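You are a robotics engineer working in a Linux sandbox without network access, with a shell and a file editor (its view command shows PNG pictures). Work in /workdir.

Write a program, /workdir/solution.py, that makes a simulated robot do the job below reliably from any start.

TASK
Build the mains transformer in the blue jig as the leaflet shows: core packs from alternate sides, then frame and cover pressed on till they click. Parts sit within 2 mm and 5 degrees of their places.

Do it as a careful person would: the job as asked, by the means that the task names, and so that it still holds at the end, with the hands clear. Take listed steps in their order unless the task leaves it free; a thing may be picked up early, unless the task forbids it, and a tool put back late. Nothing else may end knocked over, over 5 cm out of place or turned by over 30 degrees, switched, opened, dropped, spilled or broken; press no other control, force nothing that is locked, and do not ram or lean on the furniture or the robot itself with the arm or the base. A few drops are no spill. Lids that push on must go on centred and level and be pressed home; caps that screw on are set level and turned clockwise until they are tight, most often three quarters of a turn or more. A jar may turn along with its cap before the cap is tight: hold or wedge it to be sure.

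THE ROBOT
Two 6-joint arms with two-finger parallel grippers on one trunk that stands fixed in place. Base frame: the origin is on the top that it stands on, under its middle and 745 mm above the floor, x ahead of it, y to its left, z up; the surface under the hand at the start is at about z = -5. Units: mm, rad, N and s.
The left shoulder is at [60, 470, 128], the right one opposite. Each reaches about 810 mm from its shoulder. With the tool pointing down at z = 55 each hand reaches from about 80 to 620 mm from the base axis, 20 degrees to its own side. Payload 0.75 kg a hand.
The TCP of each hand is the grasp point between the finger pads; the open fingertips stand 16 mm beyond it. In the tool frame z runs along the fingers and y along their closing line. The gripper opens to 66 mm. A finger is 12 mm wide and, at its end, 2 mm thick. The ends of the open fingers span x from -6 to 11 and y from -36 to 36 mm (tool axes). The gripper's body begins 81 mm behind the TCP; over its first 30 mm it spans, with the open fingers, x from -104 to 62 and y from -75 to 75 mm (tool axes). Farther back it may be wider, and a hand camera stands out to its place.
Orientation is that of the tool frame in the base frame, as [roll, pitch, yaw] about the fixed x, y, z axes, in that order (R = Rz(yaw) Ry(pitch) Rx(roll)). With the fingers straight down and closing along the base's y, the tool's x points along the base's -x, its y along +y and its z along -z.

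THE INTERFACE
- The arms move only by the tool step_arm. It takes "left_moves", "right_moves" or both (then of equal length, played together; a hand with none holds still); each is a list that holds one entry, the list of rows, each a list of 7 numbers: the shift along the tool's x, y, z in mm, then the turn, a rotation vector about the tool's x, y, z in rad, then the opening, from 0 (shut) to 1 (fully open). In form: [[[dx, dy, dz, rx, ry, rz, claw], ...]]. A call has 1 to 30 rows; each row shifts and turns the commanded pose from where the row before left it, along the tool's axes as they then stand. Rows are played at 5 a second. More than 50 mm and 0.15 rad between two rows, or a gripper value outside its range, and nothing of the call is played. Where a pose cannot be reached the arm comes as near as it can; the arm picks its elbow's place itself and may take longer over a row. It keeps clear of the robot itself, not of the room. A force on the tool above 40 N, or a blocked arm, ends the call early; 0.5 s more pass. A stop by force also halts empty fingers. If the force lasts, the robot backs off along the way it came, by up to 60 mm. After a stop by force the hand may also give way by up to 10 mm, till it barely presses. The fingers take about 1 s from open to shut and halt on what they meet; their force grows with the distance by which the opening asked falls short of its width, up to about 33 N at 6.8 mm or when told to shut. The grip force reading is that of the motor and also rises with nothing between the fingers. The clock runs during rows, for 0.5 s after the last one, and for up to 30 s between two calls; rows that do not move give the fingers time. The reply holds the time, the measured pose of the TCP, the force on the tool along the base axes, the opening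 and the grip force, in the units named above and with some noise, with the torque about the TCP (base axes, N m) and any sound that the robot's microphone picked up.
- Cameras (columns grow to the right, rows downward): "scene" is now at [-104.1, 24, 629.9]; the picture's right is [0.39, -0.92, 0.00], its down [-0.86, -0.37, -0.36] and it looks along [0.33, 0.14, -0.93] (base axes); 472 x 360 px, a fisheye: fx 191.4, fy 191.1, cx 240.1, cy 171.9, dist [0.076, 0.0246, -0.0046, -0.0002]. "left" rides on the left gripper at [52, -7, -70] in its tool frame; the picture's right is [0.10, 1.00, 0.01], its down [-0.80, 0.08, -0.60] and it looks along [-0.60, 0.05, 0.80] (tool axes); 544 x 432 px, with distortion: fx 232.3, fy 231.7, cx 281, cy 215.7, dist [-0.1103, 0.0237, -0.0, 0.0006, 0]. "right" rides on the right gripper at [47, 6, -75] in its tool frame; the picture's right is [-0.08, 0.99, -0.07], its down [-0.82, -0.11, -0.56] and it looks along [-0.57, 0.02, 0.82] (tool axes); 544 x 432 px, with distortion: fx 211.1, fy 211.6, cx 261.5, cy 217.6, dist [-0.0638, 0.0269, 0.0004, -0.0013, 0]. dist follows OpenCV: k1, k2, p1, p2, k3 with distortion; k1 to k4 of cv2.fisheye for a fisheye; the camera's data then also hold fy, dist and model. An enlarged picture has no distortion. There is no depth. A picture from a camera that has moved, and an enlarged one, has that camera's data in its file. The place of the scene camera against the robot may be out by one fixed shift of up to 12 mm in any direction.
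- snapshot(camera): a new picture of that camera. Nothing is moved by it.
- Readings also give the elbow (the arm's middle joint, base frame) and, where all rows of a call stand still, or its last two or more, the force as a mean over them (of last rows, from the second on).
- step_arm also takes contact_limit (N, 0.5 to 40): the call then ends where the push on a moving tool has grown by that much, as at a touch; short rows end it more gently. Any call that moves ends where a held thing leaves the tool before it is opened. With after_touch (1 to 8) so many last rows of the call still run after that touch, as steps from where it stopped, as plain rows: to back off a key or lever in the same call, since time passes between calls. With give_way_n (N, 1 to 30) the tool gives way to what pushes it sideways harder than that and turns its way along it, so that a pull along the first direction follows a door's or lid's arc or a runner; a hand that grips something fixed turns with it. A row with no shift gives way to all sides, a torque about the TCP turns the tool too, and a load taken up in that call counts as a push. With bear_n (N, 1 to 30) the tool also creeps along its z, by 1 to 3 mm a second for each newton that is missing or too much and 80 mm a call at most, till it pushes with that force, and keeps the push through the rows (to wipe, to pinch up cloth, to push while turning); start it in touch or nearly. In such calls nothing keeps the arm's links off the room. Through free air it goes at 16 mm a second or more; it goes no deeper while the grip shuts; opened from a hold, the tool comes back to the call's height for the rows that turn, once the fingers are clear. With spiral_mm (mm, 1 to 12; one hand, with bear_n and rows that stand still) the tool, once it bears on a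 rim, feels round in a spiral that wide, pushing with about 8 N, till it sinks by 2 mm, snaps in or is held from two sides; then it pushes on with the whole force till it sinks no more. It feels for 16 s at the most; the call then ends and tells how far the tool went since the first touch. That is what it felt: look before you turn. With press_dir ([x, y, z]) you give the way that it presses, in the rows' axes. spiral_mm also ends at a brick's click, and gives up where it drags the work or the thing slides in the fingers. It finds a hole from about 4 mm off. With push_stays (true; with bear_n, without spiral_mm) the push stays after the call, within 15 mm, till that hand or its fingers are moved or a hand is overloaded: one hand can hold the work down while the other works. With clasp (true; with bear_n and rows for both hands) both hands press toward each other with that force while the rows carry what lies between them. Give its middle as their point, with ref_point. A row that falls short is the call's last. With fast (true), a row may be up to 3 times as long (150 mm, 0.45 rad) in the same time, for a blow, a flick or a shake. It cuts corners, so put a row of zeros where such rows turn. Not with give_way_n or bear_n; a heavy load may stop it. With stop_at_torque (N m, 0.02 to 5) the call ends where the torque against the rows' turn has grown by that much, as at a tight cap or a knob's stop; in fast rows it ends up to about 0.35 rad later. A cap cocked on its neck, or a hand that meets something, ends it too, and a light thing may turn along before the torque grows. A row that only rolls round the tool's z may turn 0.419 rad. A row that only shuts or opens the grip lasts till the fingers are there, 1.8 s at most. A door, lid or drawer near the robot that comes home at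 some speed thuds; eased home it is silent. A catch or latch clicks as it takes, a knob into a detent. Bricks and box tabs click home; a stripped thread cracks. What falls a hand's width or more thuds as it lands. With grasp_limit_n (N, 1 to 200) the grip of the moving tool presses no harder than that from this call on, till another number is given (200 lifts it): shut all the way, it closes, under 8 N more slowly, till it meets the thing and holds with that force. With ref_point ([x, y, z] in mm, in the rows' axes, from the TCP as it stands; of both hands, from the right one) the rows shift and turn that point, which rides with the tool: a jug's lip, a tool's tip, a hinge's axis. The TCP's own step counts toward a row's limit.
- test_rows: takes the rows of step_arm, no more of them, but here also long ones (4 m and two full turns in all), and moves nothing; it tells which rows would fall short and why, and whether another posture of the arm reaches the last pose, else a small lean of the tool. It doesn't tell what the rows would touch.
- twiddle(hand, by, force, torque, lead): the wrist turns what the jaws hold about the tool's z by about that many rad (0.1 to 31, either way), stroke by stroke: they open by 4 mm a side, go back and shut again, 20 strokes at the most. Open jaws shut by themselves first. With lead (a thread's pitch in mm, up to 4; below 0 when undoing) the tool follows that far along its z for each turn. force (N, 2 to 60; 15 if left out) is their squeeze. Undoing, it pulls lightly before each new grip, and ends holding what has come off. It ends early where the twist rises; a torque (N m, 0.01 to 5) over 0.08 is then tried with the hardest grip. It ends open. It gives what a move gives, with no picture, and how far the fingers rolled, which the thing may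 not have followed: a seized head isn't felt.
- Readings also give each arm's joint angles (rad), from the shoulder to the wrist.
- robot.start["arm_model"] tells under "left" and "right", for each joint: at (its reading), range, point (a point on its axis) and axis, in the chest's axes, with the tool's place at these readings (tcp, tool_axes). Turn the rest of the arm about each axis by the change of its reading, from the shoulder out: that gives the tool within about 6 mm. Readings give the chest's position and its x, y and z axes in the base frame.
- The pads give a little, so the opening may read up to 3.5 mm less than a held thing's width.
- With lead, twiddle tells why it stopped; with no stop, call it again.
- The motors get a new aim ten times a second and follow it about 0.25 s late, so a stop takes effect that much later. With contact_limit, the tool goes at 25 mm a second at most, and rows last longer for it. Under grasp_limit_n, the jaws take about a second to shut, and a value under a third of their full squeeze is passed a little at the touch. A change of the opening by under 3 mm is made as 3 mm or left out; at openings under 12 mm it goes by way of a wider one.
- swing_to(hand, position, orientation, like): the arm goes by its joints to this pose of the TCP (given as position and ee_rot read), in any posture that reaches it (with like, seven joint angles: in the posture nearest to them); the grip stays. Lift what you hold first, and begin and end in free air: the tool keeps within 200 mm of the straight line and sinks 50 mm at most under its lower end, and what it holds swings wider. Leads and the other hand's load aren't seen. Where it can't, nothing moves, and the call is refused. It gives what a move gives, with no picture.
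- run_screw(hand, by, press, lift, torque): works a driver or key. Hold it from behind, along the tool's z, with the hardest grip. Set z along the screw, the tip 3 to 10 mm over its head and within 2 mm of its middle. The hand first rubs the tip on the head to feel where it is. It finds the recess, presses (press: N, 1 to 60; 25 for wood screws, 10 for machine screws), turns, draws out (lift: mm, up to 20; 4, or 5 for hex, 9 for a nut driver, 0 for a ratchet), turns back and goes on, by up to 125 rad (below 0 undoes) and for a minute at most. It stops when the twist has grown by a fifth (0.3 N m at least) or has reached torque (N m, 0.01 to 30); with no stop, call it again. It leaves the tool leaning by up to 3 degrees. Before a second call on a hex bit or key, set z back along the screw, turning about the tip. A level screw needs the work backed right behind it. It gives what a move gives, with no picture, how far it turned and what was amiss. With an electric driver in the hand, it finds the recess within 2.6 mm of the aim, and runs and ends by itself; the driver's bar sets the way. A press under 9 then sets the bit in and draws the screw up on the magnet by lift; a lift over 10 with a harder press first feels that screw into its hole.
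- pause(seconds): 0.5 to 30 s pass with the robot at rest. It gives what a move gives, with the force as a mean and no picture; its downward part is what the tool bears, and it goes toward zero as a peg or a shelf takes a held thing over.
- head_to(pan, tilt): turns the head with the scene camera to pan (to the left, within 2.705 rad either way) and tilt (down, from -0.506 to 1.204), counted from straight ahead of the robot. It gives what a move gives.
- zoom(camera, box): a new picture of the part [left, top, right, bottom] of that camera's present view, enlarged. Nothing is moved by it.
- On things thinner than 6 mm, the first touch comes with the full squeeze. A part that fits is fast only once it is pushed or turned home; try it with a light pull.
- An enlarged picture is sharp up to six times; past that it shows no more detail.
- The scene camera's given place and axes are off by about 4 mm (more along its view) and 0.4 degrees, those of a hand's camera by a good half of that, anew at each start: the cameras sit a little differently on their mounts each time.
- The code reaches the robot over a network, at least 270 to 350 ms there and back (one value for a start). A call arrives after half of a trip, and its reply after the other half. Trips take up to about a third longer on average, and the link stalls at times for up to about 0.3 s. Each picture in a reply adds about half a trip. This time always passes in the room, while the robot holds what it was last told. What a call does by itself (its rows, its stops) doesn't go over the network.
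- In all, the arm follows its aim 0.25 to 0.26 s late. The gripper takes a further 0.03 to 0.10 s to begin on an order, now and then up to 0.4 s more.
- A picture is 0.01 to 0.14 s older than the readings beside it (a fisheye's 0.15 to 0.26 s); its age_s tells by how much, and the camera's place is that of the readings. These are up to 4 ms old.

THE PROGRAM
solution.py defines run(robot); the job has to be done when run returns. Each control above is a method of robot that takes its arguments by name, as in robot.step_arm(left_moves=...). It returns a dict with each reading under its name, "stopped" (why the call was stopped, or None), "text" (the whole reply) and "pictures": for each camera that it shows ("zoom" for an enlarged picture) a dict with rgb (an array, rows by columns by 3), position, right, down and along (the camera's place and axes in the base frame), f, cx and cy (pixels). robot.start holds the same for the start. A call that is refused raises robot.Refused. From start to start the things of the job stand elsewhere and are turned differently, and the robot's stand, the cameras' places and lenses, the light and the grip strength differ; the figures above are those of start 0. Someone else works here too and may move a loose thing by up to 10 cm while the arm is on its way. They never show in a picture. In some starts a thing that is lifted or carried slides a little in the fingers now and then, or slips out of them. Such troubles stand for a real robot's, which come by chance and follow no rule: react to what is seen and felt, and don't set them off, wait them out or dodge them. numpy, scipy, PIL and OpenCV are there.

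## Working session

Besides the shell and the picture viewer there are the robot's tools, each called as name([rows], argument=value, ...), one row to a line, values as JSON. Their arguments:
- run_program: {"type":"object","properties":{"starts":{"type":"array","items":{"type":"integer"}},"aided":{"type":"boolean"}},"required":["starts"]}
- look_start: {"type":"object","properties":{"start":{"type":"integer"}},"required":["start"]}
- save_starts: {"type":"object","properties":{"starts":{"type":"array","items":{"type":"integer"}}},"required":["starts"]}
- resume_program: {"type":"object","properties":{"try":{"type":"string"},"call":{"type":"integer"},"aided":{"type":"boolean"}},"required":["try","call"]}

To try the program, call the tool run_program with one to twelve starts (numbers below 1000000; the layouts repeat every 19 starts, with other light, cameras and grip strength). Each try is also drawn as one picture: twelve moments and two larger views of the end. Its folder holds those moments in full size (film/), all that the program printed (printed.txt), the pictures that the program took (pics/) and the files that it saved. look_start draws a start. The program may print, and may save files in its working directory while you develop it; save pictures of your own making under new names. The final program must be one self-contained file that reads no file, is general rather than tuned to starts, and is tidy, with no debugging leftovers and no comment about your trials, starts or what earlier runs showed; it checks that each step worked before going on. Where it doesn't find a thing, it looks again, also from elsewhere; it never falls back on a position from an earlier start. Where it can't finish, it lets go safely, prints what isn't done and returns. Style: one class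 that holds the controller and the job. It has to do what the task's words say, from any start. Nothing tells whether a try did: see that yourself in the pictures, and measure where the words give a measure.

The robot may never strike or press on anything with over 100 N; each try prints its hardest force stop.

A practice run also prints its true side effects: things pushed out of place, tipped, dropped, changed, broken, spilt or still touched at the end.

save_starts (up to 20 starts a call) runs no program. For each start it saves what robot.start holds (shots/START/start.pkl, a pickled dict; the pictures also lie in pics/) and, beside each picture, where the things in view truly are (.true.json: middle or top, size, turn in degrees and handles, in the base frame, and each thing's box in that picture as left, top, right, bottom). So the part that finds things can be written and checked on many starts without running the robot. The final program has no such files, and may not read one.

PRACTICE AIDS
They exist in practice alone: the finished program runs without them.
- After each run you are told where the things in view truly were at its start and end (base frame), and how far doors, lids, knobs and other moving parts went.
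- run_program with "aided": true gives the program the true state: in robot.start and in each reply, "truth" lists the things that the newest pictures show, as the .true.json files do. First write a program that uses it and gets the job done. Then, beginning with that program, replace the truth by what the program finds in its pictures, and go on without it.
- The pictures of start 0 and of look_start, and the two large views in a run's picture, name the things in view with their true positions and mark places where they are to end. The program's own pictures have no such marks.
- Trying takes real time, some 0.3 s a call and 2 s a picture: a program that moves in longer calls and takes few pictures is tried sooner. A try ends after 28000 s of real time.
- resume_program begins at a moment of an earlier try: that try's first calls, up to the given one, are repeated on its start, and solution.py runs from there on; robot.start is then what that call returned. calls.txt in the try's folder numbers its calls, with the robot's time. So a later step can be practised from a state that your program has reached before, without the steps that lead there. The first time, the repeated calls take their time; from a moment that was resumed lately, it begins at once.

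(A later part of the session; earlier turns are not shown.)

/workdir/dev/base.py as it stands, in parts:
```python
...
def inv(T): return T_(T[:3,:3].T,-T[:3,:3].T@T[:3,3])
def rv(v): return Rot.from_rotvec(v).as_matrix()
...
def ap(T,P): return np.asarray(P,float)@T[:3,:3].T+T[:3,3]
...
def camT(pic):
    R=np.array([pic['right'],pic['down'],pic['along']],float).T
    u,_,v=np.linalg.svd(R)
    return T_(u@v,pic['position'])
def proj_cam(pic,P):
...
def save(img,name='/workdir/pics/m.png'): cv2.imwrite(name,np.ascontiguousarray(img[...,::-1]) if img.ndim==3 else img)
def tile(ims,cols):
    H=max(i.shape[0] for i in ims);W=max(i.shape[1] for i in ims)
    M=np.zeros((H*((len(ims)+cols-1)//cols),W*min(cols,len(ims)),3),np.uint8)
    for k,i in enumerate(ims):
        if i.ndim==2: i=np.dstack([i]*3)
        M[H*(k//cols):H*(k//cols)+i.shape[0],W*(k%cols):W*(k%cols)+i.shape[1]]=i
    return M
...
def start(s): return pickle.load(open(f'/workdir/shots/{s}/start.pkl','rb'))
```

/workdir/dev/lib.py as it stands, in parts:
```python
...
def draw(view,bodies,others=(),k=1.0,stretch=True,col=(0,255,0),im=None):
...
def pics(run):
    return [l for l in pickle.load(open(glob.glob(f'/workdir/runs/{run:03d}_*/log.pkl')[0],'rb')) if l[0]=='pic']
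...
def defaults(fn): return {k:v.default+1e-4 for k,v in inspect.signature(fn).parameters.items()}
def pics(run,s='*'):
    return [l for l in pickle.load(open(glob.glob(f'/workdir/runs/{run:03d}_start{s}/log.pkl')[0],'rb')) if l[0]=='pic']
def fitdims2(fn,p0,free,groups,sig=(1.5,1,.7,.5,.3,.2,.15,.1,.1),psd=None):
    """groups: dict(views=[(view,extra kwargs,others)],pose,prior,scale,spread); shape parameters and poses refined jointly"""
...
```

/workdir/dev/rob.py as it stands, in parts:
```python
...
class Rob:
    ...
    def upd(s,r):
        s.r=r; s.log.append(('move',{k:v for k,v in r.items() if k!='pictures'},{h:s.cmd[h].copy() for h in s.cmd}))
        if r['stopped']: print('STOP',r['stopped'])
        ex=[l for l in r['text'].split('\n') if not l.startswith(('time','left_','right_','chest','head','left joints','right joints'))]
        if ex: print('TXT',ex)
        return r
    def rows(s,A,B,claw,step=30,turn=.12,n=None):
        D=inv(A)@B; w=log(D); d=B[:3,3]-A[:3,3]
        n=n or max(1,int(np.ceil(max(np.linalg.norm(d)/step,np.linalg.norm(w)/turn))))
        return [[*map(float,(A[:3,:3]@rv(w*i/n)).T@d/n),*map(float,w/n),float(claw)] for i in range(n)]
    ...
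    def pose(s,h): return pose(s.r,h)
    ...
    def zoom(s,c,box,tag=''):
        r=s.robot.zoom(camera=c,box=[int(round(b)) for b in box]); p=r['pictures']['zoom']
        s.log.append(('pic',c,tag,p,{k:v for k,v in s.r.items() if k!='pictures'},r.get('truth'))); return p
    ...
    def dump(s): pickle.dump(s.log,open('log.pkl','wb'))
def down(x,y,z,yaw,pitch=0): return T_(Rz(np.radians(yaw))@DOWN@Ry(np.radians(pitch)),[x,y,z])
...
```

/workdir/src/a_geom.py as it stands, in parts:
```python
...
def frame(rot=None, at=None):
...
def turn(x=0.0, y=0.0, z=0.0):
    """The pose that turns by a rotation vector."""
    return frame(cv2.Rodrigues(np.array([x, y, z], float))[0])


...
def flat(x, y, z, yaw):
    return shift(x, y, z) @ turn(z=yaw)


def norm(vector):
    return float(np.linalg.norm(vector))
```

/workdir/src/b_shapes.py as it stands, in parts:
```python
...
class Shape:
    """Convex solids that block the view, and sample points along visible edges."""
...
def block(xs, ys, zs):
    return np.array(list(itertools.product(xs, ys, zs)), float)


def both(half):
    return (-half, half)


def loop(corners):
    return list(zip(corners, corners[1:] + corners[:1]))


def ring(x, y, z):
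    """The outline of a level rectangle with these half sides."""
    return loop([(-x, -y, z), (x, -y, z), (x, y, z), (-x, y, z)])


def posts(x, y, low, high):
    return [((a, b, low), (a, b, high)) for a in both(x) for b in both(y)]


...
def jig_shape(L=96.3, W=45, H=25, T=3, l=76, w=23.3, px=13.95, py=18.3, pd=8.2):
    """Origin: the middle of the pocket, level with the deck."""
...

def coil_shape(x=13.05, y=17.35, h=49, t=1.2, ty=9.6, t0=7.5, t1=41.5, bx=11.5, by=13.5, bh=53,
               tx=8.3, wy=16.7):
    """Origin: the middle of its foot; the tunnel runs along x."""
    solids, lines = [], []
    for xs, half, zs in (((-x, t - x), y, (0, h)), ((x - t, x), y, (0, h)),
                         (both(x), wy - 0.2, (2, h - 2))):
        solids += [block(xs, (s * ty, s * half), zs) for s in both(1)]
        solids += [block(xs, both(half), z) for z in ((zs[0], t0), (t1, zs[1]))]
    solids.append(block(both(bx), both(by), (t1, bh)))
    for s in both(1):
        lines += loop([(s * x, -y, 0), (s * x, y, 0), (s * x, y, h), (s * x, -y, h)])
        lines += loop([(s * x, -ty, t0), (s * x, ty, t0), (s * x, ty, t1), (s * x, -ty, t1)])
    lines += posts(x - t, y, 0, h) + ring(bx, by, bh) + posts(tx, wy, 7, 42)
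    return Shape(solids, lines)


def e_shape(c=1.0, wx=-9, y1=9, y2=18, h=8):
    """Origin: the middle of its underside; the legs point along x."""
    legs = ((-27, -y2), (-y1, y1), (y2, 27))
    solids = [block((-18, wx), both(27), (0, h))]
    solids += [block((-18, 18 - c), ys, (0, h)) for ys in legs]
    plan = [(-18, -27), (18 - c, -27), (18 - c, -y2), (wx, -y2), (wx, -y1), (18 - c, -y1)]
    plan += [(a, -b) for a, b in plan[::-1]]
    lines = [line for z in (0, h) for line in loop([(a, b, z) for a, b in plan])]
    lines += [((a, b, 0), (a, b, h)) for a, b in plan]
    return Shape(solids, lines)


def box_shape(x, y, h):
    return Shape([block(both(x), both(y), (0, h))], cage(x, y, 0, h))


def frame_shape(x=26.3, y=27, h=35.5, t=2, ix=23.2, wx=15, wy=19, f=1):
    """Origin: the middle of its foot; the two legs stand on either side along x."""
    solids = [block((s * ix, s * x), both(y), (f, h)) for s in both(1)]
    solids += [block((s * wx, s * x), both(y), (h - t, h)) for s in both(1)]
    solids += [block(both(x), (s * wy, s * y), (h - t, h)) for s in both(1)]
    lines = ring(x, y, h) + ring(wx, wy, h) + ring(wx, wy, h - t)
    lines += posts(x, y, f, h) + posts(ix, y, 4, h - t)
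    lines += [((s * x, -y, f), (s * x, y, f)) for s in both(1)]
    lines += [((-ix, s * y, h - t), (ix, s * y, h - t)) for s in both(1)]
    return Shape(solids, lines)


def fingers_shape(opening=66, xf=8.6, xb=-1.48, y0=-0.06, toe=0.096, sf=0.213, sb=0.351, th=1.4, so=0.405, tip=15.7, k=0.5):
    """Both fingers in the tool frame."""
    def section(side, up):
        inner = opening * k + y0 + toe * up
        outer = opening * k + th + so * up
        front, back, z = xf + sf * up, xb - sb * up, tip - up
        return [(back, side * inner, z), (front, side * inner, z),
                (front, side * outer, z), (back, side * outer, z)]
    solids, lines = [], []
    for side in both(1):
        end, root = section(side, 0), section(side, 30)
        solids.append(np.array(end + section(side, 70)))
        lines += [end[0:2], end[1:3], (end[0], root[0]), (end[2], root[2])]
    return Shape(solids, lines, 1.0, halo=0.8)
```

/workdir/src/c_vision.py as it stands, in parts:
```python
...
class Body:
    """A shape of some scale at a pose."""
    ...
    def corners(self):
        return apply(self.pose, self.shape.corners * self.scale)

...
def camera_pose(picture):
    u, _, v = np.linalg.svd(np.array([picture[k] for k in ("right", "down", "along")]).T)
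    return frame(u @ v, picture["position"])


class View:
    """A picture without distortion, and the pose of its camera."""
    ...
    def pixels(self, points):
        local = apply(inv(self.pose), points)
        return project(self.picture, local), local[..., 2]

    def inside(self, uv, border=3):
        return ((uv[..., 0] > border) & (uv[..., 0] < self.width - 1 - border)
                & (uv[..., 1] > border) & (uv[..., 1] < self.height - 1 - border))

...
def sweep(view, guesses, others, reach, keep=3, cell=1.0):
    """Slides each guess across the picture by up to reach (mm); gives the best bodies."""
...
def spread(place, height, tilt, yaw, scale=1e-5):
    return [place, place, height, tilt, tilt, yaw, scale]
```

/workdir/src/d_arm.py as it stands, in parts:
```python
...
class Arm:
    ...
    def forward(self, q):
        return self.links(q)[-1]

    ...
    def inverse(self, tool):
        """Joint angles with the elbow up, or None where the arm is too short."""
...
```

View /workdir/pics/m.png

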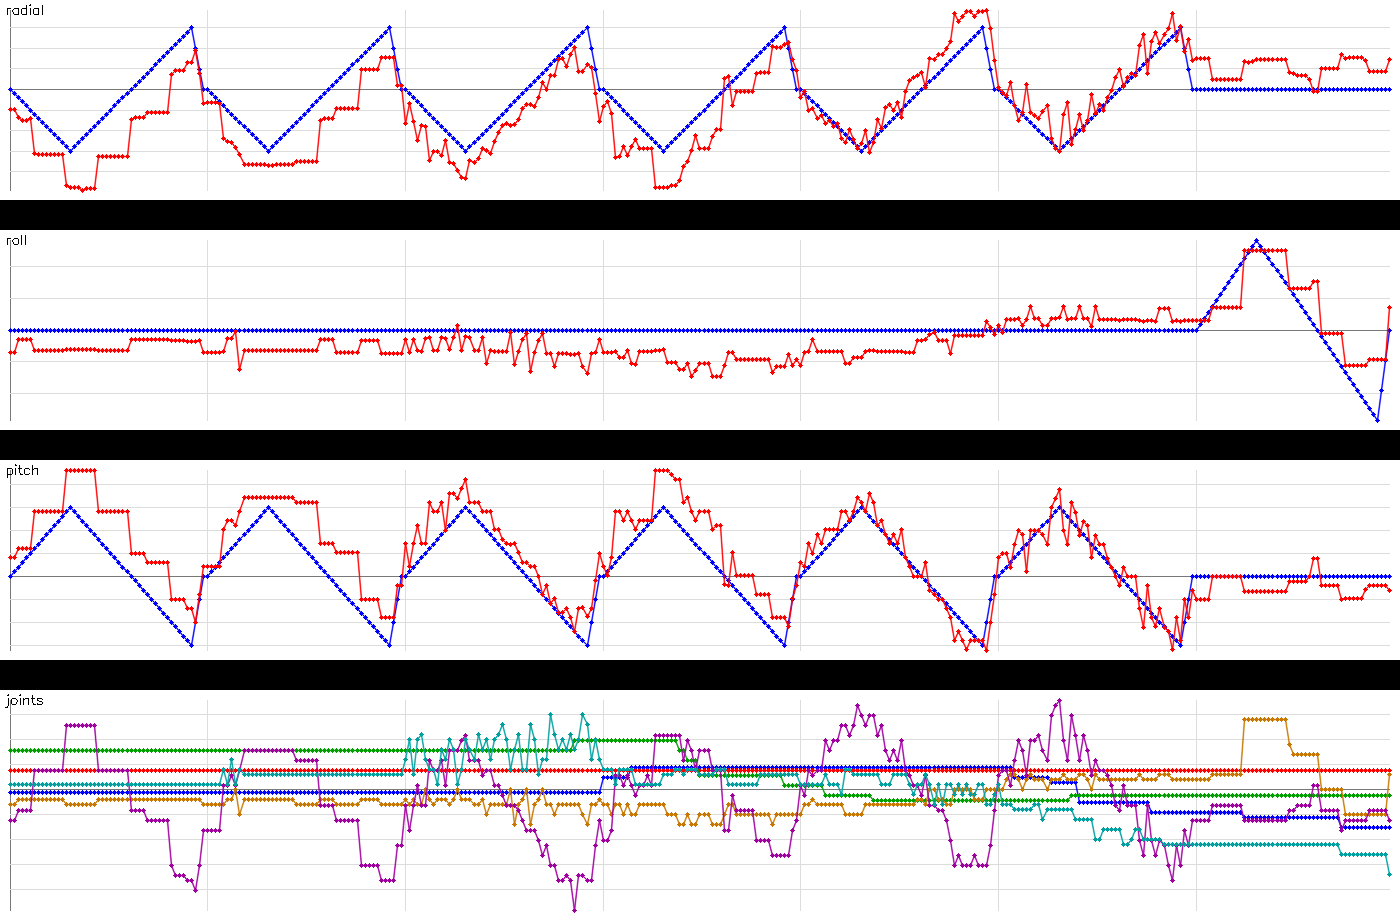

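```bash
cd /workdir && cat dev/fing.py dev/jig.py && cat > solution.py <<'EOF'
import sys; sys.path.insert(0,'/workdir/dev')
from rob import *
import lib
def run(robot):
    b=Rob(robot); rng=np.random.default_rng(1)
    arms={h:lib.Arm(robot.start['arm_model'][h],[0,0,128]) for h in('left','right')}
    def goq(h,T):
        a=arms[h]; q0=a.inverse(b.cmd[h]); q1=a.inverse(T); rows=[]
        n=int(max(np.abs(q1-q0).sum()/.12,np.linalg.norm(T[:3,3]-b.cmd[h][:3,3])/30))+2
        for k in range(1,n+1):
            P=a.forward(q0+(q1-q0)*k/n); rows+=b.rows(b.cmd[h],P,1,n=1); b.cmd[h]=P
        rows+=[[0]*6+[1]]*2
        for i in range(0,len(rows),30): b.upd(robot.step_arm(**{h+'_moves':[rows[i:i+30]]}))
    def views(h,P,n,zmin,rad,tag):
        pic=robot.start['pictures'][h]; C=inv(pose(robot.start,h))@camT(pic); k=0
        while k<n:
            T=down(0,0,0,rng.uniform(-180,180)); T[:3,:3]=rv(rng.normal(0,.15,3))@T[:3,:3]
            d=np.array([rng.normal(0,.08),rng.uniform(-.35,-.05),1]); d*=rng.uniform(130,220)/np.linalg.norm(d)
            T[:3,3]=np.array(P)-T[:3,:3]@ap(C,d)
            q=arms[h].inverse(T)
            pts=ap(T,[[-104,0,-100],[62,0,-90],[0,75,-100],[0,-75,-100],[0,0,0],[0,0,-200]])
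            if q is None or q[2]<.5 or abs(q[5])>2.9 or T[2,3]<zmin or np.hypot(pts[:,0]+.27*pts[:,2],pts[:,1]).min()<95 or (pts[:,1]-pts[:,0]).max()>230: continue
            if k==0:
                for X in (b.cmd[h],T):
                    U=X.copy(); U[2,3]=max(U[2,3],110)
                    if arms[h].inverse(U) is not None: goq(h,U)
            goq(h,T); k+=1
            u=proj_cam(pic,d); r=rad*pic['f']/np.linalg.norm(d)
            b.zoom(h,[max(0,u[0]-r*1.25),max(0,u[1]-r),min(544,u[0]+r*1.25),min(432,u[1]+r)],tag)
    try:
        for h,s in(('left',1),('right',-1)):
            goq(h,down(330,450*s,240,0))
            pic=robot.start['pictures'][h]; C=inv(pose(robot.start,h))@camT(pic)
            u=proj_cam(pic,ap(inv(C),[0,0,5])); r=pic['f']*.5
            b.zoom(h,[u[0]-r*1.25,u[1]-r,u[0]+r*1.25,u[1]+r],'finger')
        views('right',[108,-18,19],24,60,75,'jig')
        views('right',[124,-189,15],6,70,50,'frame')
        views('right',[-21,-169,13],4,60,50,'E')
        views('right',[-100,-210,13],3,60,50,'E2')
        views('right',[108,-18,19],4,60,75,'jig')
        goq('right',down(200,-100,200,0)); goq('right',down(330,-450,240,0))
        views('left',[338,232,25],8,90,42,'coil')
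        views('left',[243,409,5],5,55,35,'cover')
        views('left',[282,155,13],4,60,45,'I')
        views('left',[108,-18,19],12,60,75,'jig')
    finally: b.dump()
EOF
```

```text
from lib import *
groups=[]
for s in (0,1,2,3,4,7,9,16):
  for h in HANDS:
    V=[(View(l[3],inv(rpose(l[4],l[1]))@camera_pose(l[3])),dict(opening=round(l[4][h+'_opening'])),()) for l in pics(8,s) if l[2]=='finger' and l[1]==h and l[4][h+'_opening']>10]
    groups.append(dict(views=V,pose=np.eye(4),prior=np.eye(4),scale=1.,spread=spread(2,2,.004,.004)))
p=defaults(fingers_shape); p.update(xf=8,xb=-1.5,so=.3,sf=.25,y0=.5,toe=.06)
for G in groups:
    v=G['views'][0][0]; G['pose']=sweep(v,[Body(fingers_shape(**p),frame(at=v.pose[:3,2]*d)) for d in range(-5,6)],(),6,1,.5)[0].pose
p=fitdims2(fingers_shape,p,['xf','xb','y0','toe','sf','sb','th','so','tip'],groups,psd=dict(toe=.03,sf=.05,sb=.05,so=.05))
for G in groups: print(gap(np.eye(4),G['pose'])*[1,1,1,57,57,57])
from lib import *
groups=[]
p=defaults(jig_shape); p.update(L=98,W=46,H=26,T=4,l=77,w=23.5)
J=flat(110,-18,17,50*DEG)
sh=jig_shape(**p)
for s in (0,19):
    L=pics(9,s); l=L[0]; M=inv(rpose(l[4],'right'))@camera_pose(l[3]); v=View(l[3],M); fb=Body(fingers_shape(66),np.eye(4))
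    F=Fit([v],sweep(v,[fb.at(frame(at=v.pose[:3,2]*d)) for d in range(-6,7)],(),8,1,.5),spread(3,3,.004,.004),prior=np.eye(4),reach=1)
    M=inv(F.pose)@M; print(F.support,F.pose[:3,3]); pickle.dump(M,open(f'M{s}.pkl','wb'))
    for l in L[1:7]:
        T=rpose(l[4],'right'); v=View(l[3],T@M); oth=[fb.at(T)]
        c=sweep(v,[Body(sh,shift(z=z)@J@turn(z=a*DEG)) for a in range(-8,9,2) for z in(-8,-4,0,4,8)],oth,25,3,2)
        F=max([Fit([v],[b],spread(10,10,.03,.05),oth,reach=5) for b in c],key=lambda f:f.support)
        groups.append(dict(views=[(v,{},oth)],pose=F.pose,prior=J,scale=.997,spread=spread(20,20,.05,.1)))
p=fitdims2(jig_shape,p,['W','H','T','l','w','px','py','pd'],groups,sig=(3,2,1.5,1,.7,.5,.3,.2,.15),psd={k:3 for k in p})
sh=jig_shape(**p)
for G in groups: print(gap(J,G['pose'])*[1,1,1,57,57,57])
save(tile([draw(G['views'][0][0],[Body(sh,G['pose'],.997)],G['views'][0][2],k=1.1) for G in groups[:6]],3))
```

run_program(starts=[0,19,38,57], aided=true)

```text
start 0: the program ran to its end; ended at 541 s after 196 calls; force stops 0; side effects: none; picture: runs/015_start0/film.png
truly, at the start (base frame, mm): mains coil middle [338.0, 232.0, 23.0], turned 157.0 degrees; e-shaped core pack middle [-100.0, -210.0, 13.0], turned 28.0 degrees; straight core pack middle [241.0, 66.0, 13.0], turned 152.0 degrees; e-shaped core pack middle [-21.0, -169.0, 13.0], turned 28.0 degrees; straight core pack middle [306.0, 115.0, 13.0], turned 123.0 degrees; e-shaped core pack middle [-143.0, -128.0, 13.0], turned 28.0 degrees; straight core pack middle [200.0, 116.0, 13.0], turned 123.0 degrees; e-shaped core pack middle [-75.0, -79.0, 13.0], turned -104.0 degrees; straight core pack middle [282.0, 155.0, 13.0], turned -83.0 degrees; clamp frame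 middle [124.0, -189.0, 13.0], turned 32.0 degrees; terminal cover middle [243.0, 409.0, 3.0], turned 55.0 degrees; short pack rest middle [253.0, 115.0, 2.0], turned 33.0 degrees
truly, at the end (base frame, mm): mains coil middle [338.0, 232.0, 23.0], turned 157.0 degrees; e-shaped core pack middle [-100.0, -210.0, 13.0], turned 28.0 degrees; straight core pack middle [241.0, 66.0, 13.0], turned 152.0 degrees; e-shaped core pack middle [-21.0, -169.0, 13.0], turned 28.0 degrees; straight core pack middle [306.0, 115.0, 13.0], turned 123.0 degrees; e-shaped core pack middle [-143.0, -128.0, 13.0], turned 28.0 degrees; straight core pack middle [200.0, 116.0, 13.0], turned 123.0 degrees; e-shaped core pack middle [-75.0, -79.0, 13.0], turned -104.0 degrees; straight core pack middle [282.0, 155.0, 13.0], turned -83.0 degrees; clamp frame middle [124.0, -189.0, 13.0], turned 32.0 degrees; terminal cover middle [243.0, 409.0, 3.0], turned 55.0 degrees; short pack rest middle [253.0, 115.0, 2.0], turned 33.0 degrees; long pack rest middle [-84.0, -149.0, 2.0], turned 28.0 degrees; leaflet middle [-189.0, 127.0, 134.0], turned 40.0 degrees
TXT ["right hand out of reach, approached as far as the arm can: row 16 (row 16: the arm would meet the robot's body; short by 5.0 mm and 0.087 rad)"]
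TXT ["right hand out of reach, approached as far as the arm can: row 1 (row 1: the arm would meet the robot's body; short by 5.0 mm and 0.087 rad)"]
TXT ['right hand out of reach, approached as far as the arm can: row 28 (row 28: joint 6 at its end (1 is at the shoulder); short by 1.0 mm and 0.087 rad)']
TXT ['right hand out of reach, approached as far as the arm can: row 1 (row 1: joint 6 at its end (1 is at the shoulder); short by 1.0 mm and 0.087 rad)']
TXT ["right hand out of reach, approached as far as the arm can: row 9 (row 9: the arm would meet the robot's body; short by 3.0 mm and 0.052 rad)"]
TXT ['right hand out of reach, approached as far as the arm can: row 13 (row 13: joint 6 at its end (1 is at the shoulder); short by 9.0 mm and 0.0 rad)']

start 19: the program ran to its end; ended at 531 s after 195 calls; force stops 0; side effects: none; picture: runs/015_start19/film.png
truly, at the start (base frame, mm): mains coil middle [338.0, 232.0, 23.0], turned 157.0 degrees; e-shaped core pack middle [-100.0, -210.0, 13.0], turned 28.0 degrees; straight core pack middle [241.0, 66.0, 13.0], turned 152.0 degrees; e-shaped core pack middle [-21.0, -169.0, 13.0], turned 28.0 degrees; straight core pack middle [306.0, 115.0, 13.0], turned 123.0 degrees; e-shaped core pack middle [-143.0, -128.0, 13.0], turned 28.0 degrees; straight core pack middle [200.0, 116.0, 13.0], turned 123.0 degrees; e-shaped core pack middle [-75.0, -79.0, 13.0], turned -104.0 degrees; straight core pack middle [282.0, 155.0, 13.0], turned -83.0 degrees; clamp frame middle [124.0, -189.0, 13.0], turned 32.0 degrees; terminal cover middle [243.0, 409.0, 3.0], turned 55.0 degrees; short pack rest middle [253.0, 115.0, 2.0], turned 33.0 degrees
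truly, at the end (base frame, mm): mains coil middle [338.0, 232.0, 23.0], turned 157.0 degrees; e-shaped core pack middle [-100.0, -210.0, 13.0], turned 28.0 degrees; straight core pack middle [241.0, 66.0, 13.0], turned 152.0 degrees; e-shaped core pack middle [-21.0, -169.0, 13.0], turned 28.0 degrees; straight core pack middle [306.0, 115.0, 13.0], turned 123.0 degrees; e-shaped core pack middle [-143.0, -128.0, 13.0], turned 28.0 degrees; e-shaped core pack middle [-75.0, -79.0, 13.0], turned -104.0 degrees; straight core pack middle [282.0, 155.0, 13.0], turned -83.0 degrees; clamp frame middle [124.0, -189.0, 13.0], turned 32.0 degrees; terminal cover middle [243.0, 409.0, 3.0], turned 55.0 degrees; long pack rest middle [-84.0, -149.0, 2.0], turned 28.0 degrees; leaflet middle [-189.0, 127.0, 134.0], turned 40.0 degrees; short pack rest middle [253.0, 115.0, 2.0], turned 33.0 degrees; ring choke middle [-440.0, -172.0, 13.0], turned 79.0 degrees; small tray middle [-499.0, -160.0, 25.0], turned 15.0 degrees; ring choke middle [-505.0, -135.0, 13.0], turned 143.0 degrees
TXT ["right hand out of reach, approached as far as the arm can: row 2 (row 2: the arm would meet the robot's body; short by 2.0 mm and 0.07 rad)"]
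TXT ['right hand out of reach, approached as far as the arm can: row 6 (row 6: joint 6 at its end (1 is at the shoulder); short by 1.0 mm and 0.07 rad)']
TXT ["right hand out of reach, approached as far as the arm can: row 10 (row 10: the arm would meet the robot's body; short by 14.0 mm and 0.052 rad)"]
TXT ["right hand out of reach, approached as far as the arm can: row 3 (row 3: the arm would meet the robot's body; short by 2.0 mm and 0.105 rad)"]
TXT ["right hand out of reach, approached as far as the arm can: row 1 (row 1: the arm would meet the robot's body; short by 3.0 mm and 0.105 rad)"]
TXT ["right hand out of reach, approached as far as the arm can: row 3 (row 3: the arm would meet the robot's body; short by 1.0 mm and 0.052 rad)"]
TXT ["right hand out of reach, approached as far as the arm can: row 1 (row 1: the arm would meet the robot's body; short by 1.0 mm and 0.105 rad)"]
TXT ["right hand out of reach, approached as far as the arm can: row 1 (row 1: the arm would meet the robot's body; short by 0.0 mm and 0.052 rad)"]
TXT ["right hand out of reach, approached as far as the arm can: row 2 (row 2: the arm would meet the robot's body; short by 1.0 mm and 0.052 rad)"]
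TXT ["right hand out of reach, approached as far as the arm can: row 1 (row 1: the arm would meet the robot's body; short by 2.0 mm and 0.052 rad)"]
TXT ["right hand out of reach, approached as far as the arm can: row 3 (row 3: the arm would meet the robot's body; short by 2.0 mm and 0.105 rad)"]
TXT ["right hand out of reach, approached as far as the arm can: row 1 (row 1: the arm would meet the robot's body; short by 17.0 mm and 0.0 rad)"]

start 38: the program ran to its end; ended at 541 s after 192 calls; force stops 1, the hardest at 40 N; side effects: none; picture: runs/015_start38/film.png
truly, at the start (base frame, mm): mains coil middle [337.0, 232.0, 23.0], turned 157.0 degrees; e-shaped core pack middle [-100.0, -210.0, 13.0], turned 28.0 degrees; straight core pack middle [241.0, 66.0, 13.0], turned 152.0 degrees; e-shaped core pack middle [-21.0, -169.0, 13.0], turned 28.0 degrees; straight core pack middle [306.0, 115.0, 13.0], turned 123.0 degrees; e-shaped core pack middle [-143.0, -128.0, 13.0], turned 28.0 degrees; straight core pack middle [200.0, 116.0, 13.0], turned 123.0 degrees; e-shaped core pack middle [-75.0, -79.0, 13.0], turned -104.0 degrees; straight core pack middle [282.0, 155.0, 13.0], turned -83.0 degrees; clamp frame middle [125.0, -189.0, 13.0], turned 32.0 degrees; terminal cover middle [243.0, 409.0, 3.0], turned 55.0 degrees; short pack rest middle [253.0, 116.0, 2.0], turned 33.0 degrees
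truly, at the end (base frame, mm): mains coil middle [337.0, 232.0, 23.0], turned 157.0 degrees; e-shaped core pack middle [-100.0, -210.0, 13.0], turned 28.0 degrees; e-shaped core pack middle [-21.0, -169.0, 13.0], turned 28.0 degrees; straight core pack middle [306.0, 115.0, 13.0], turned 123.0 degrees; e-shaped core pack middle [-143.0, -128.0, 13.0], turned 28.0 degrees; straight core pack middle [200.0, 116.0, 13.0], turned 123.0 degrees; e-shaped core pack middle [-75.0, -79.0, 13.0], turned -104.0 degrees; straight core pack middle [282.0, 155.0, 13.0], turned -83.0 degrees; terminal cover middle [243.0, 409.0, 3.0], turned 55.0 degrees; long pack rest middle [-84.0, -149.0, 2.0], turned 28.0 degrees; short pack rest middle [253.0, 116.0, 2.0], turned 33.0 degrees; leaflet middle [-189.0, 127.0, 134.0], turned 40.0 degrees
TXT ["right hand out of reach, approached as far as the arm can: row 9 (row 9: the arm would meet the robot's body; short by 6.0 mm and 0.035 rad)"]
TXT ["right hand out of reach, approached as far as the arm can: row 13 (row 13: the arm would meet the robot's body; short by 4.0 mm and 0.07 rad)"]
TXT ["right hand out of reach, approached as far as the arm can: row 1 (row 1: the arm would meet the robot's body; short by 4.0 mm and 0.07 rad)"]
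TXT ["right hand out of reach, approached as far as the arm can: row 1 (row 1: the arm would meet the robot's body; short by 17.0 mm and 0.0 rad)"]
TXT ['left hand out of reach, approached as far as the arm can: row 15 (row 15: the arm would meet the other arm; short by 2.0 mm and 0.052 rad)']
STOP stopped in row 5 (left hand): the arm was blocked (hand on the other arm); the commanded pose is now the measured one
TXT ['stops so far: 1', 'stopped in row 5 (left hand): the arm was blocked (hand on the other arm); the commanded pose is now the measured one']
STOP stopped in row 5 (left hand): the force on the tool passed its limit at 40 N (the readings are from after the stop) (hand on the other arm); the commanded pose is now the measured one
TXT ['stops so far: 2, the hardest at 40 N', 'stopped in row 5 (left hand): the force on the tool passed its limit at 40 N (the readings are from after the stop) (hand on the other arm); the commanded pose is now the measured one']
TXT ['stops so far: 2, the hardest at 40 N']
TXT ['left hand out of reach, approached as far as the arm can: row 5 (row 5: joint 6 at its end (1 is at the shoulder); short by 1.0 mm and 0.052 rad)', 'stops so far: 2, the hardest at 40 N']
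TXT ['left hand out of reach, approached as far as the arm can: row 1 (row 1: joint 6 at its end (1 is at the shoulder); short by 1.0 mm and 0.105 rad)', 'stops so far: 2, the hardest at 40 N']
TXT ["left hand out of reach, approached as far as the arm can: row 24 (row 24: the arm would meet the robot's body; short by 1.0 mm and 0.087 rad)", 'stops so far: 2, the hardest at 40 N']
TXT ["left hand out of reach, approached as far as the arm can: row 1 (row 1: the arm would meet the robot's body; short by 2.0 mm and 0.087 rad)", 'stops so far: 2, the hardest at 40 N']
TXT ['stops so far: 2, the hardest at 40 N']

start 57: the program ran to its end; ended at 536 s after 197 calls; force stops 0; side effects: none; picture: runs/015_start57/film.png
truly, at the start (base frame, mm): mains coil middle [337.0, 232.0, 23.0], turned 157.0 degrees; e-shaped core pack middle [-100.0, -210.0, 13.0], turned 28.0 degrees; straight core pack middle [241.0, 66.0, 13.0], turned 152.0 degrees; e-shaped core pack middle [-21.0, -169.0, 13.0], turned 28.0 degrees; straight core pack middle [306.0, 115.0, 13.0], turned 123.0 degrees; e-shaped core pack middle [-143.0, -128.0, 13.0], turned 28.0 degrees; straight core pack middle [200.0, 116.0, 13.0], turned 123.0 degrees; e-shaped core pack middle [-75.0, -79.0, 13.0], turned -104.0 degrees; straight core pack middle [282.0, 155.0, 13.0], turned -83.0 degrees; clamp frame middle [125.0, -189.0, 13.0], turned 32.0 degrees; terminal cover middle [243.0, 409.0, 3.0], turned 55.0 degrees; short pack rest middle [253.0, 116.0, 2.0], turned 33.0 degrees
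truly, at the end (base frame, mm): mains coil middle [337.0, 232.0, 23.0], turned 157.0 degrees; e-shaped core pack middle [-100.0, -210.0, 13.0], turned 28.0 degrees; straight core pack middle [241.0, 66.0, 13.0], turned 152.0 degrees; e-shaped core pack middle [-21.0, -169.0, 13.0], turned 28.0 degrees; straight core pack middle [306.0, 115.0, 13.0], turned 123.0 degrees; e-shaped core pack middle [-143.0, -128.0, 13.0], turned 28.0 degrees; straight core pack middle [200.0, 116.0, 13.0], turned 123.0 degrees; e-shaped core pack middle [-75.0, -79.0, 13.0], turned -104.0 degrees; straight core pack middle [282.0, 155.0, 13.0], turned -83.0 degrees; clamp frame middle [125.0, -189.0, 13.0], turned 32.0 degrees; terminal cover middle [243.0, 409.0, 3.0], turned 55.0 degrees; long pack rest middle [-84.0, -149.0, 2.0], turned 28.0 degrees; short pack rest middle [253.0, 116.0, 2.0], turned 33.0 degrees; leaflet middle [-189.0, 127.0, 134.0], turned 40.0 degrees
TXT ["right hand out of reach, approached as far as the arm can: row 28 (row 28: the arm would meet the robot's body; short by 2.0 mm and 0.087 rad)"]
TXT ["right hand out of reach, approached as far as the arm can: row 1 (row 1: the arm would meet the robot's body; short by 2.0 mm and 0.087 rad)"]
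TXT ['right hand out of reach, approached as far as the arm can: row 3 (row 3: joint 6 at its end (1 is at the shoulder); short by 2.0 mm and 0.087 rad)']
TXT ['right hand out of reach, approached as far as the arm can: row 6 (row 6: joint 6 at its end (1 is at the shoulder); short by 2.0 mm and 0.105 rad)']
TXT ['right hand out of reach, approached as far as the arm can: row 8 (row 8: joint 6 at its end (1 is at the shoulder); short by 1.0 mm and 0.087 rad)']
TXT ["right hand out of reach, approached as far as the arm can: row 9 (row 9: the arm would meet the robot's body; short by 11.0 mm and 0.035 rad)"]
TXT ["right hand out of reach, approached as far as the arm can: row 5 (row 5: the arm would meet the robot's body; short by 2.0 mm and 0.105 rad)"]
TXT ["right hand out of reach, approached as far as the arm can: row 1 (row 1: the arm would meet the robot's body; short by 1.0 mm and 0.105 rad)"]
TXT ["right hand out of reach, approached as far as the arm can: row 4 (row 4: the arm would meet the robot's body; short by 1.0 mm and 0.105 rad)"]
TXT ["right hand out of reach, approached as far as the arm can: row 1 (row 1: the arm would meet the robot's body; short by 2.0 mm and 0.105 rad)"]
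TXT ["right hand out of reach, approached as far as the arm can: row 5 (row 5: the arm would meet the robot's body; short by 1.0 mm and 0.087 rad)"]
TXT ["right hand out of reach, approached as far as the arm can: row 1 (row 1: the arm would meet the robot's body; short by 2.0 mm and 0.087 rad)"]
TXT ["right hand out of reach, approached as far as the arm can: row 4 (row 4: the arm would meet the robot's body; short by 3.0 mm and 0.087 rad)"]
TXT ["right hand out of reach, approached as far as the arm can: row 1 (row 1: the arm would meet the robot's body; short by 4.0 mm and 0.105 rad)"]
TXT ["right hand out of reach, approached as far as the arm can: row 1 (row 1: the arm would meet the robot's body; short by 16.0 mm and 0.0 rad)"]
```

```bash
cd /workdir/dev && cat > cal1.py <<'EOF'
from lib import *
sh=dict(jig=jig_shape(),frame=frame_shape(x=25.2,ix=23.3,wx=14,wy=18.2),E=e_shape(c=.1),coil=coil_shape(h=49.5,t0=8,t1=41,bx=11.4,by=13,tx=8.6),cover=box_shape(14.6,16.65,15),I=box_shape(4.5,27,8)); sh['E2']=sh['E']
P0=dict(jig=flat(108,-18,19,47.4*DEG),frame=flat(124.4,-189,-5,32*DEG),E=flat(-21,-169,9,28*DEG),E2=flat(-100,-210,9,28*DEG),coil=flat(337.5,232,-5,157*DEG),cover=flat(243,409,-5,55*DEG),I=flat(282,155,9,-83*DEG))
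if __name__=='__main__':
  D={}
  for s in (0,19,38,57):
    M={}; D[s]=[]; fb=Body(fingers_shape(66),np.eye(4))
    for l in pics(15,s):
        h,tag=l[1:3]; T=rpose(l[4],h)
        if tag=='finger':
            m=inv(T)@camera_pose(l[3]); v=View(l[3],m)
            F=Fit([v],sweep(v,[fb.at(frame(at=v.pose[:3,2]*d)) for d in range(-6,7)],(),8,1,.5),spread(3,3,.004,.004),prior=np.eye(4),reach=1)
            M[h]=inv(F.pose)@m; print(s,h,F.support,F.pose[:3,3]); continue
        v=View(l[3],T@M[h]); oth=[fb.at(T)]
        if not v.inside(v.pixels(P0[tag][:3,3])[0],60): continue
        fl=(0,np.pi) if tag[0]=='E' else (0,)
        c=sweep(v,[Body(sh[tag],frame(at=v.pose[:3,2]*z)@P0[tag]@turn(z=a*DEG+f),.997) for f in fl for a in range(-6,7,2) for z in(-10,-5,0,5,10)],oth,25,3,1.5)
        if not c: continue
        F=max([Fit([v],[b],spread(10,10,.04,.05),oth,reach=4) for b in c],key=lambda f:f.support)
        F=Fit([v],F.bodies,spread(20,20,.1,.1),oth,reach=1.5)
        D[s].append(dict(h=h,tag=tag,T=T,pose=F.pose,info=F.information,sup=F.support,pic=l[3],cam=v.pose,r=l[4]))
    print(' '.join(f"{d['tag'][:2]}{d['sup']*100:.0f}" for d in D[s]))
  pickle.dump(D,open('cal.pkl','wb'))
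EOF
time python cal1.py
```

```text
0 left 0.9256113580488623 [-1.18  0.39 -6.17]
0 right 0.954158498146385 [-0.25  0.3  -0.15]
ji85 ji75 ji76 ji70 ji68 ji72 ji77 ji74 ji84 ji81 ji79 ji78 ji82 ji72 ji85 ji65 ji69 ji80 ji74 ji91 ji70 ji70 ji76 ji61 fr66 fr70 fr56 fr62 fr72 fr71 E74 E81 E74 E83 E278 E272 E286 co66 co72 co53 co62 co62 co57 co54 co61 co92 co89 co84 co83 co84 I89 I85 I86 I82 ji69 ji89 ji88 ji74 ji80 ji74 ji80 ji76 ji88 ji74 ji87 ji65
19 left 0.9705987624020402 [ 0.19  1.48 -1.4 ]
19 right 0.9777421142981266 [-1.54  0.71  2.55]
ji66 ji67 ji79 ji76 ji73 ji74 ji72 ji85 ji67 ji70 ji84 ji76 ji70 ji72 ji77 ji79 ji74 ji68 ji70 ji81 ji66 ji69 ji87 ji83 co58 co63 co76 co51 co63 co67 co54 co51 co61 co55 co80 co90 co86 I84 I87 I93 I91 ji82 ji80 ji76 ji78 ji87 ji80 ji85 ji83 ji80 ji79 ji68 ji83
38 left 0.9439958249804752 [-0.17 -0.41 -0.28]
38 right 0.9760134987302362 [ 1.89 -1.73 -0.84]
ji70 ji76 ji74 ji77 ji59 ji72 ji76 ji77 ji77 ji80 ji86 ji79 ji80 ji69 ji76 ji76 ji81 ji75 ji55 ji63 ji60 ji60 ji76 ji69 fr66 fr65 fr76 fr66 fr65 fr72 E88 E92 E82 E84 E279 E281 E284 co69 co68 co66 co69 co53 co54 co77 co63 co90 co89 co86 co79 co85 I91 I83 I90 I81 ji82 ji77 ji78 ji82 ji65 ji77 ji83 ji66
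57 left 0.9748833037462808 [-0.39 -0.62 -3.26]
57 right 0.9721222751155755 [ 1.72 -2.26  0.19]
ji70 ji73 ji65 ji77 ji68 ji73 ji69 ji88 ji73 ji78 ji85 ji80 ji70 ji71 ji72 ji72 ji73 ji72 ji85 ji73 ji73 ji79 ji83 ji82 co68 co70 co66 co52 co72 co71 co59 co61 co56 co47 co61 co83 co91 I90 I85 I85 I88 ji90 ji71 ji87 ji80 ji77 ji80 ji89 ji86 ji72 ji75 ji73 ji80
real	0m30.454s
user	0m29.524s
sys	0m1.671s
```

```bash
cd /workdir/dev && cat > cal2.py <<'EOF'
from cal1 import *
D=pickle.load(open('cal.pkl','rb'))
def crop(im,v,b,k,n=390):
    u=(v.pixels(b.corners())[0]*k); c=(u.min(0)+u.max(0))/2; r=(u.max(0)-u.min(0)).max()/2*1.05
    return cv2.resize(cv2.getRectSubPix(im,(int(2*r),int(2*r)),tuple(map(float,c))),(n,n),interpolation=cv2.INTER_AREA)
if __name__=='__main__':
  ims=[]
  for tag in ('coil','frame'):
    for d in [d for s in (0,38) for d in D[s] if d['tag']==tag][::2][:6]:
        v=View(d['pic'],d['cam']); b=Body(sh[tag],d['pose'],.997)
        ims.append(crop(draw(v,[b],k=1.5),v,b,1.5))
  save(tile(ims,4))
EOF
python cal2.py
```

```text
(no output)
```

View /workdir/pics/m.png

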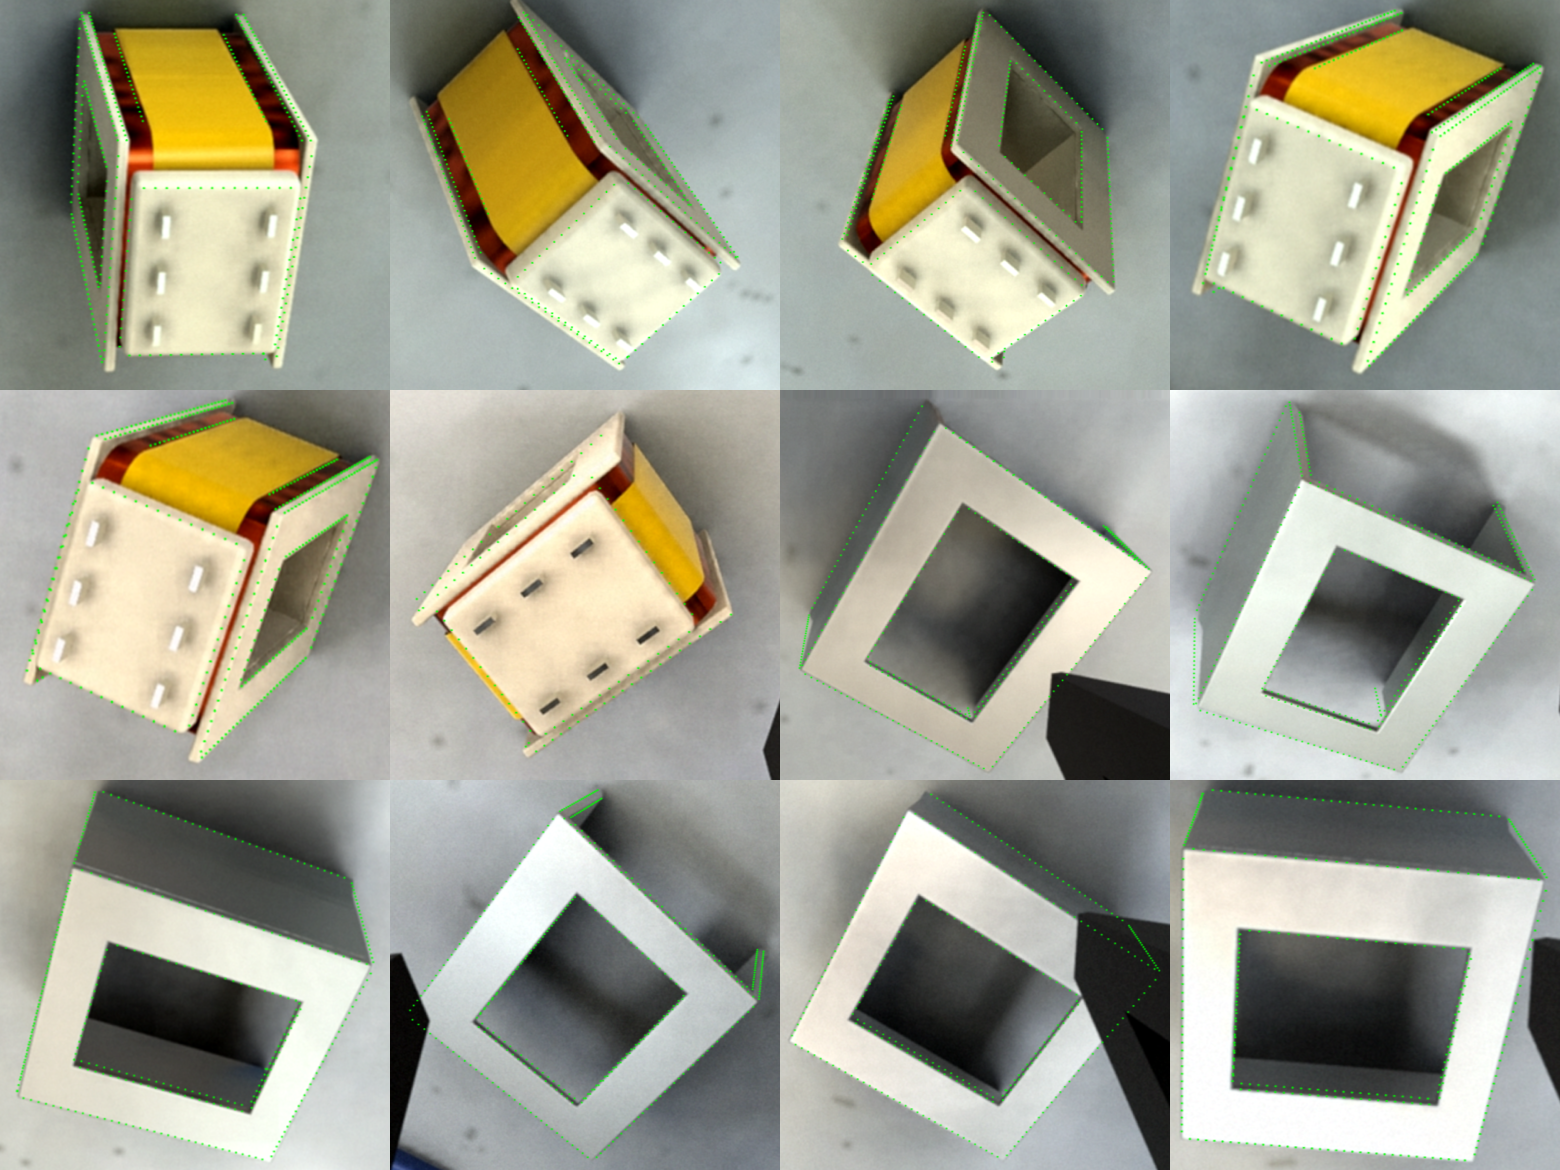

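```bash
cd /workdir && python - <<'EOF'
s=open('src/b_shapes.py').read()
a=s.index('def coil_shape'); e=s.index('def e_shape')
s=s[:a]+'''def coil_shape(x=13.05, y=17.35, h=49.5, t=1.2, ty=9.5, t0=8, t1=41, bx=11.3, by=13, bh=53,
               tx=8.4, wy=16.7, b0=50.5, cx=11.3, cy=13.2):
    """Origin: the middle of its foot; the tunnel runs along x."""
    solids, lines = [], []
    for xs, half, zs in (((-x, t - x), y, (0, h)), ((x - t, x), y, (0, h)),
                         (both(x), wy - 0.2, (2, h - 2))):
        solids += [block(xs, (s * ty, s * half), zs) for s in both(1)]
        solids += [block(xs, both(half), z) for z in ((zs[0], t0), (t1, zs[1]))]
    solids.append(np.r_[block(both(bx), both(by), [bh]), block(both(cx), both(cy), (t1, b0))])
    for s in both(1):
        lines += loop([(s * x, -y, 0), (s * x, y, 0), (s * x, y, h), (s * x, -y, h)])
        lines += loop([(s * x, -ty, t0), (s * x, ty, t0), (s * x, ty, t1), (s * x, -ty, t1)])
    lines += posts(x - t, y, 0, h) + ring(bx, by, bh) + ring(cx, cy, b0) + posts(tx, wy, 7, 42)
    return Shape(solids, lines)


'''+s[e:]
a=s.index('def frame_shape'); e=s.index('def fingers_shape')
s=s[:a]+'''def frame_shape(x=25.1, y=27, h=35.5, t=1.3, ix=23.6, wx=14, wy=18.2, f=0.5, fx=26.0, fz=4):
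    """Origin: the middle of its foot; the two legs stand on either side along x."""
    solids = [block((s * ix, s * x), both(y), (fz, h)) for s in both(1)]
    solids += [np.r_[block((s * ix, s * x), both(y), [fz]), block([s * fx], both(y), [f])]
               for s in both(1)]
    solids += [block((s * wx, s * x), both(y), (h - t, h)) for s in both(1)]
    solids += [block(both(x), (s * wy, s * y), (h - t, h)) for s in both(1)]
    lines = ring(x, y, h) + ring(wx, wy, h) + posts(x, y, fz, h) + posts(ix, y, fz, h - t)
    lines += [((s * fx, -y, f), (s * fx, y, f)) for s in both(1)]
    lines += [((-ix, s * y, h - t), (ix, s * y, h - t)) for s in both(1)]
    return Shape(solids, lines)


'''+s[e:]
open('src/b_shapes.py','w').write(s)
EOF
cd dev && cat > cal3.py <<'EOF'
from cal2 import *
def G(tag,n=99): return [dict(views=[(View(d['pic'],d['cam']),{},[Body(fingers_shape(66),d['T'])])],pose=d['pose'],prior=d['pose'],scale=.997,spread=spread(20,20,.05,.1)) for s in D for d in D[s] if d['tag'] in tag][::max(1,len([1 for s in D for d in D[s] if d['tag'] in tag])//n)]
sg=(.7,.5,.4,.3,.2,.15,.1,.1)
ims=[]
for tag,fn,p,fix in ((['coil'],coil_shape,{},['y']),(['frame'],frame_shape,{},['y','h','fz']),(['E','E2'],e_shape,dict(c=.1),[]),(['cover'],lambda x=14.6,y=16.65,h=15:box_shape(x,y,h),{},['y']),(['I'],lambda x=4.5,y=27,h=8:box_shape(x,y,h),{},['y']),(['jig'],jig_shape,{},['L'])):
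    g=G(tag,30); p={**defaults(fn),**p}
    p=fitdims2(fn,p,[k for k in p if k not in fix],g,sig=sg)
    for x in g[1::9][:2]:
        v=x['views'][0][0]; b=Body(fn(**p),x['pose'],.997); ims.append(crop(draw(v,[b],k=1.5),v,b,1.5) if tag!=['jig'] else draw(v,[b],k=1)[:390,70:460])
save(tile(ims,4))
EOF
time python cal3.py
```

```text
x=13.002(0.02), h=51.543(0.14), t=1.495(0.01), ty=9.589(0.02), t0=9.243(0.09), t1=43.101(0.13), bx=11.666(0.01), by=13.211(0.02), bh=54.211(0.13), tx=8.199(0.02), wy=17.096(0.02), b0=49.477(1.00), cx=11.232(1.00), cy=13.003(1.00) [0.59 0.77 0.64 0.74 0.75 0.54 0.57 0.67 0.72 0.68 0.75 0.43 0.44 0.79 0.55 0.62 0.69 0.74 0.63 0.7  0.67 0.55 0.78 0.81 0.77 0.7  0.77 0.45 0.65 0.8  0.59 0.54]
x=25.043(0.01), t=0.003(0.03), ix=23.512(0.04), wx=14.036(0.01), wy=18.311(0.01), f=-0.629(0.11), fx=25.953(0.02) [0.79 0.82 0.68 0.76 0.81 0.7  0.79 0.67 0.85 0.8  0.85 0.87]
c=0.137(0.03), wx=-9.022(0.02), y1=8.972(0.01), y2=18.109(0.01), h=7.835(0.03) [0.75 0.79 0.73 0.81 0.77 0.75 0.85 0.86 0.91 0.8  0.82 0.78 0.77 0.83]
x=14.595(0.01), h=14.731(0.05) [0.9  0.85 0.77 0.78 0.82 0.56 0.53 0.77 0.87 0.84 0.85 0.87 0.84 0.84 0.85 0.53 0.42 0.57 0.77 0.9 ]
x=4.445(0.01), h=7.900(0.09) [0.84 0.84 0.84 0.87 0.84 0.89 0.94 0.95 0.92 0.88 0.94 0.71 0.92 0.8  0.9  0.93]
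W=45.355(0.01), H=23.152(0.08), T=0.522(0.08), l=76.315(0.02), w=23.270(0.01), px=14.024(0.01), py=18.397(0.01), pd=8.548(0.04) [0.92 0.69 0.88 0.88 0.78 0.78 0.64 0.77 0.85 0.66 0.73 0.84 0.63 0.78 0.62 0.77 0.89 0.8  0.79 0.68 0.77 0.83 0.82 0.71 0.79 0.75 0.82 0.68 0.84 0.82 0.7  0.85 0.93
 0.88 0.75]
real	0m20.692s
user	0m20.441s
sys	0m0.451s
```

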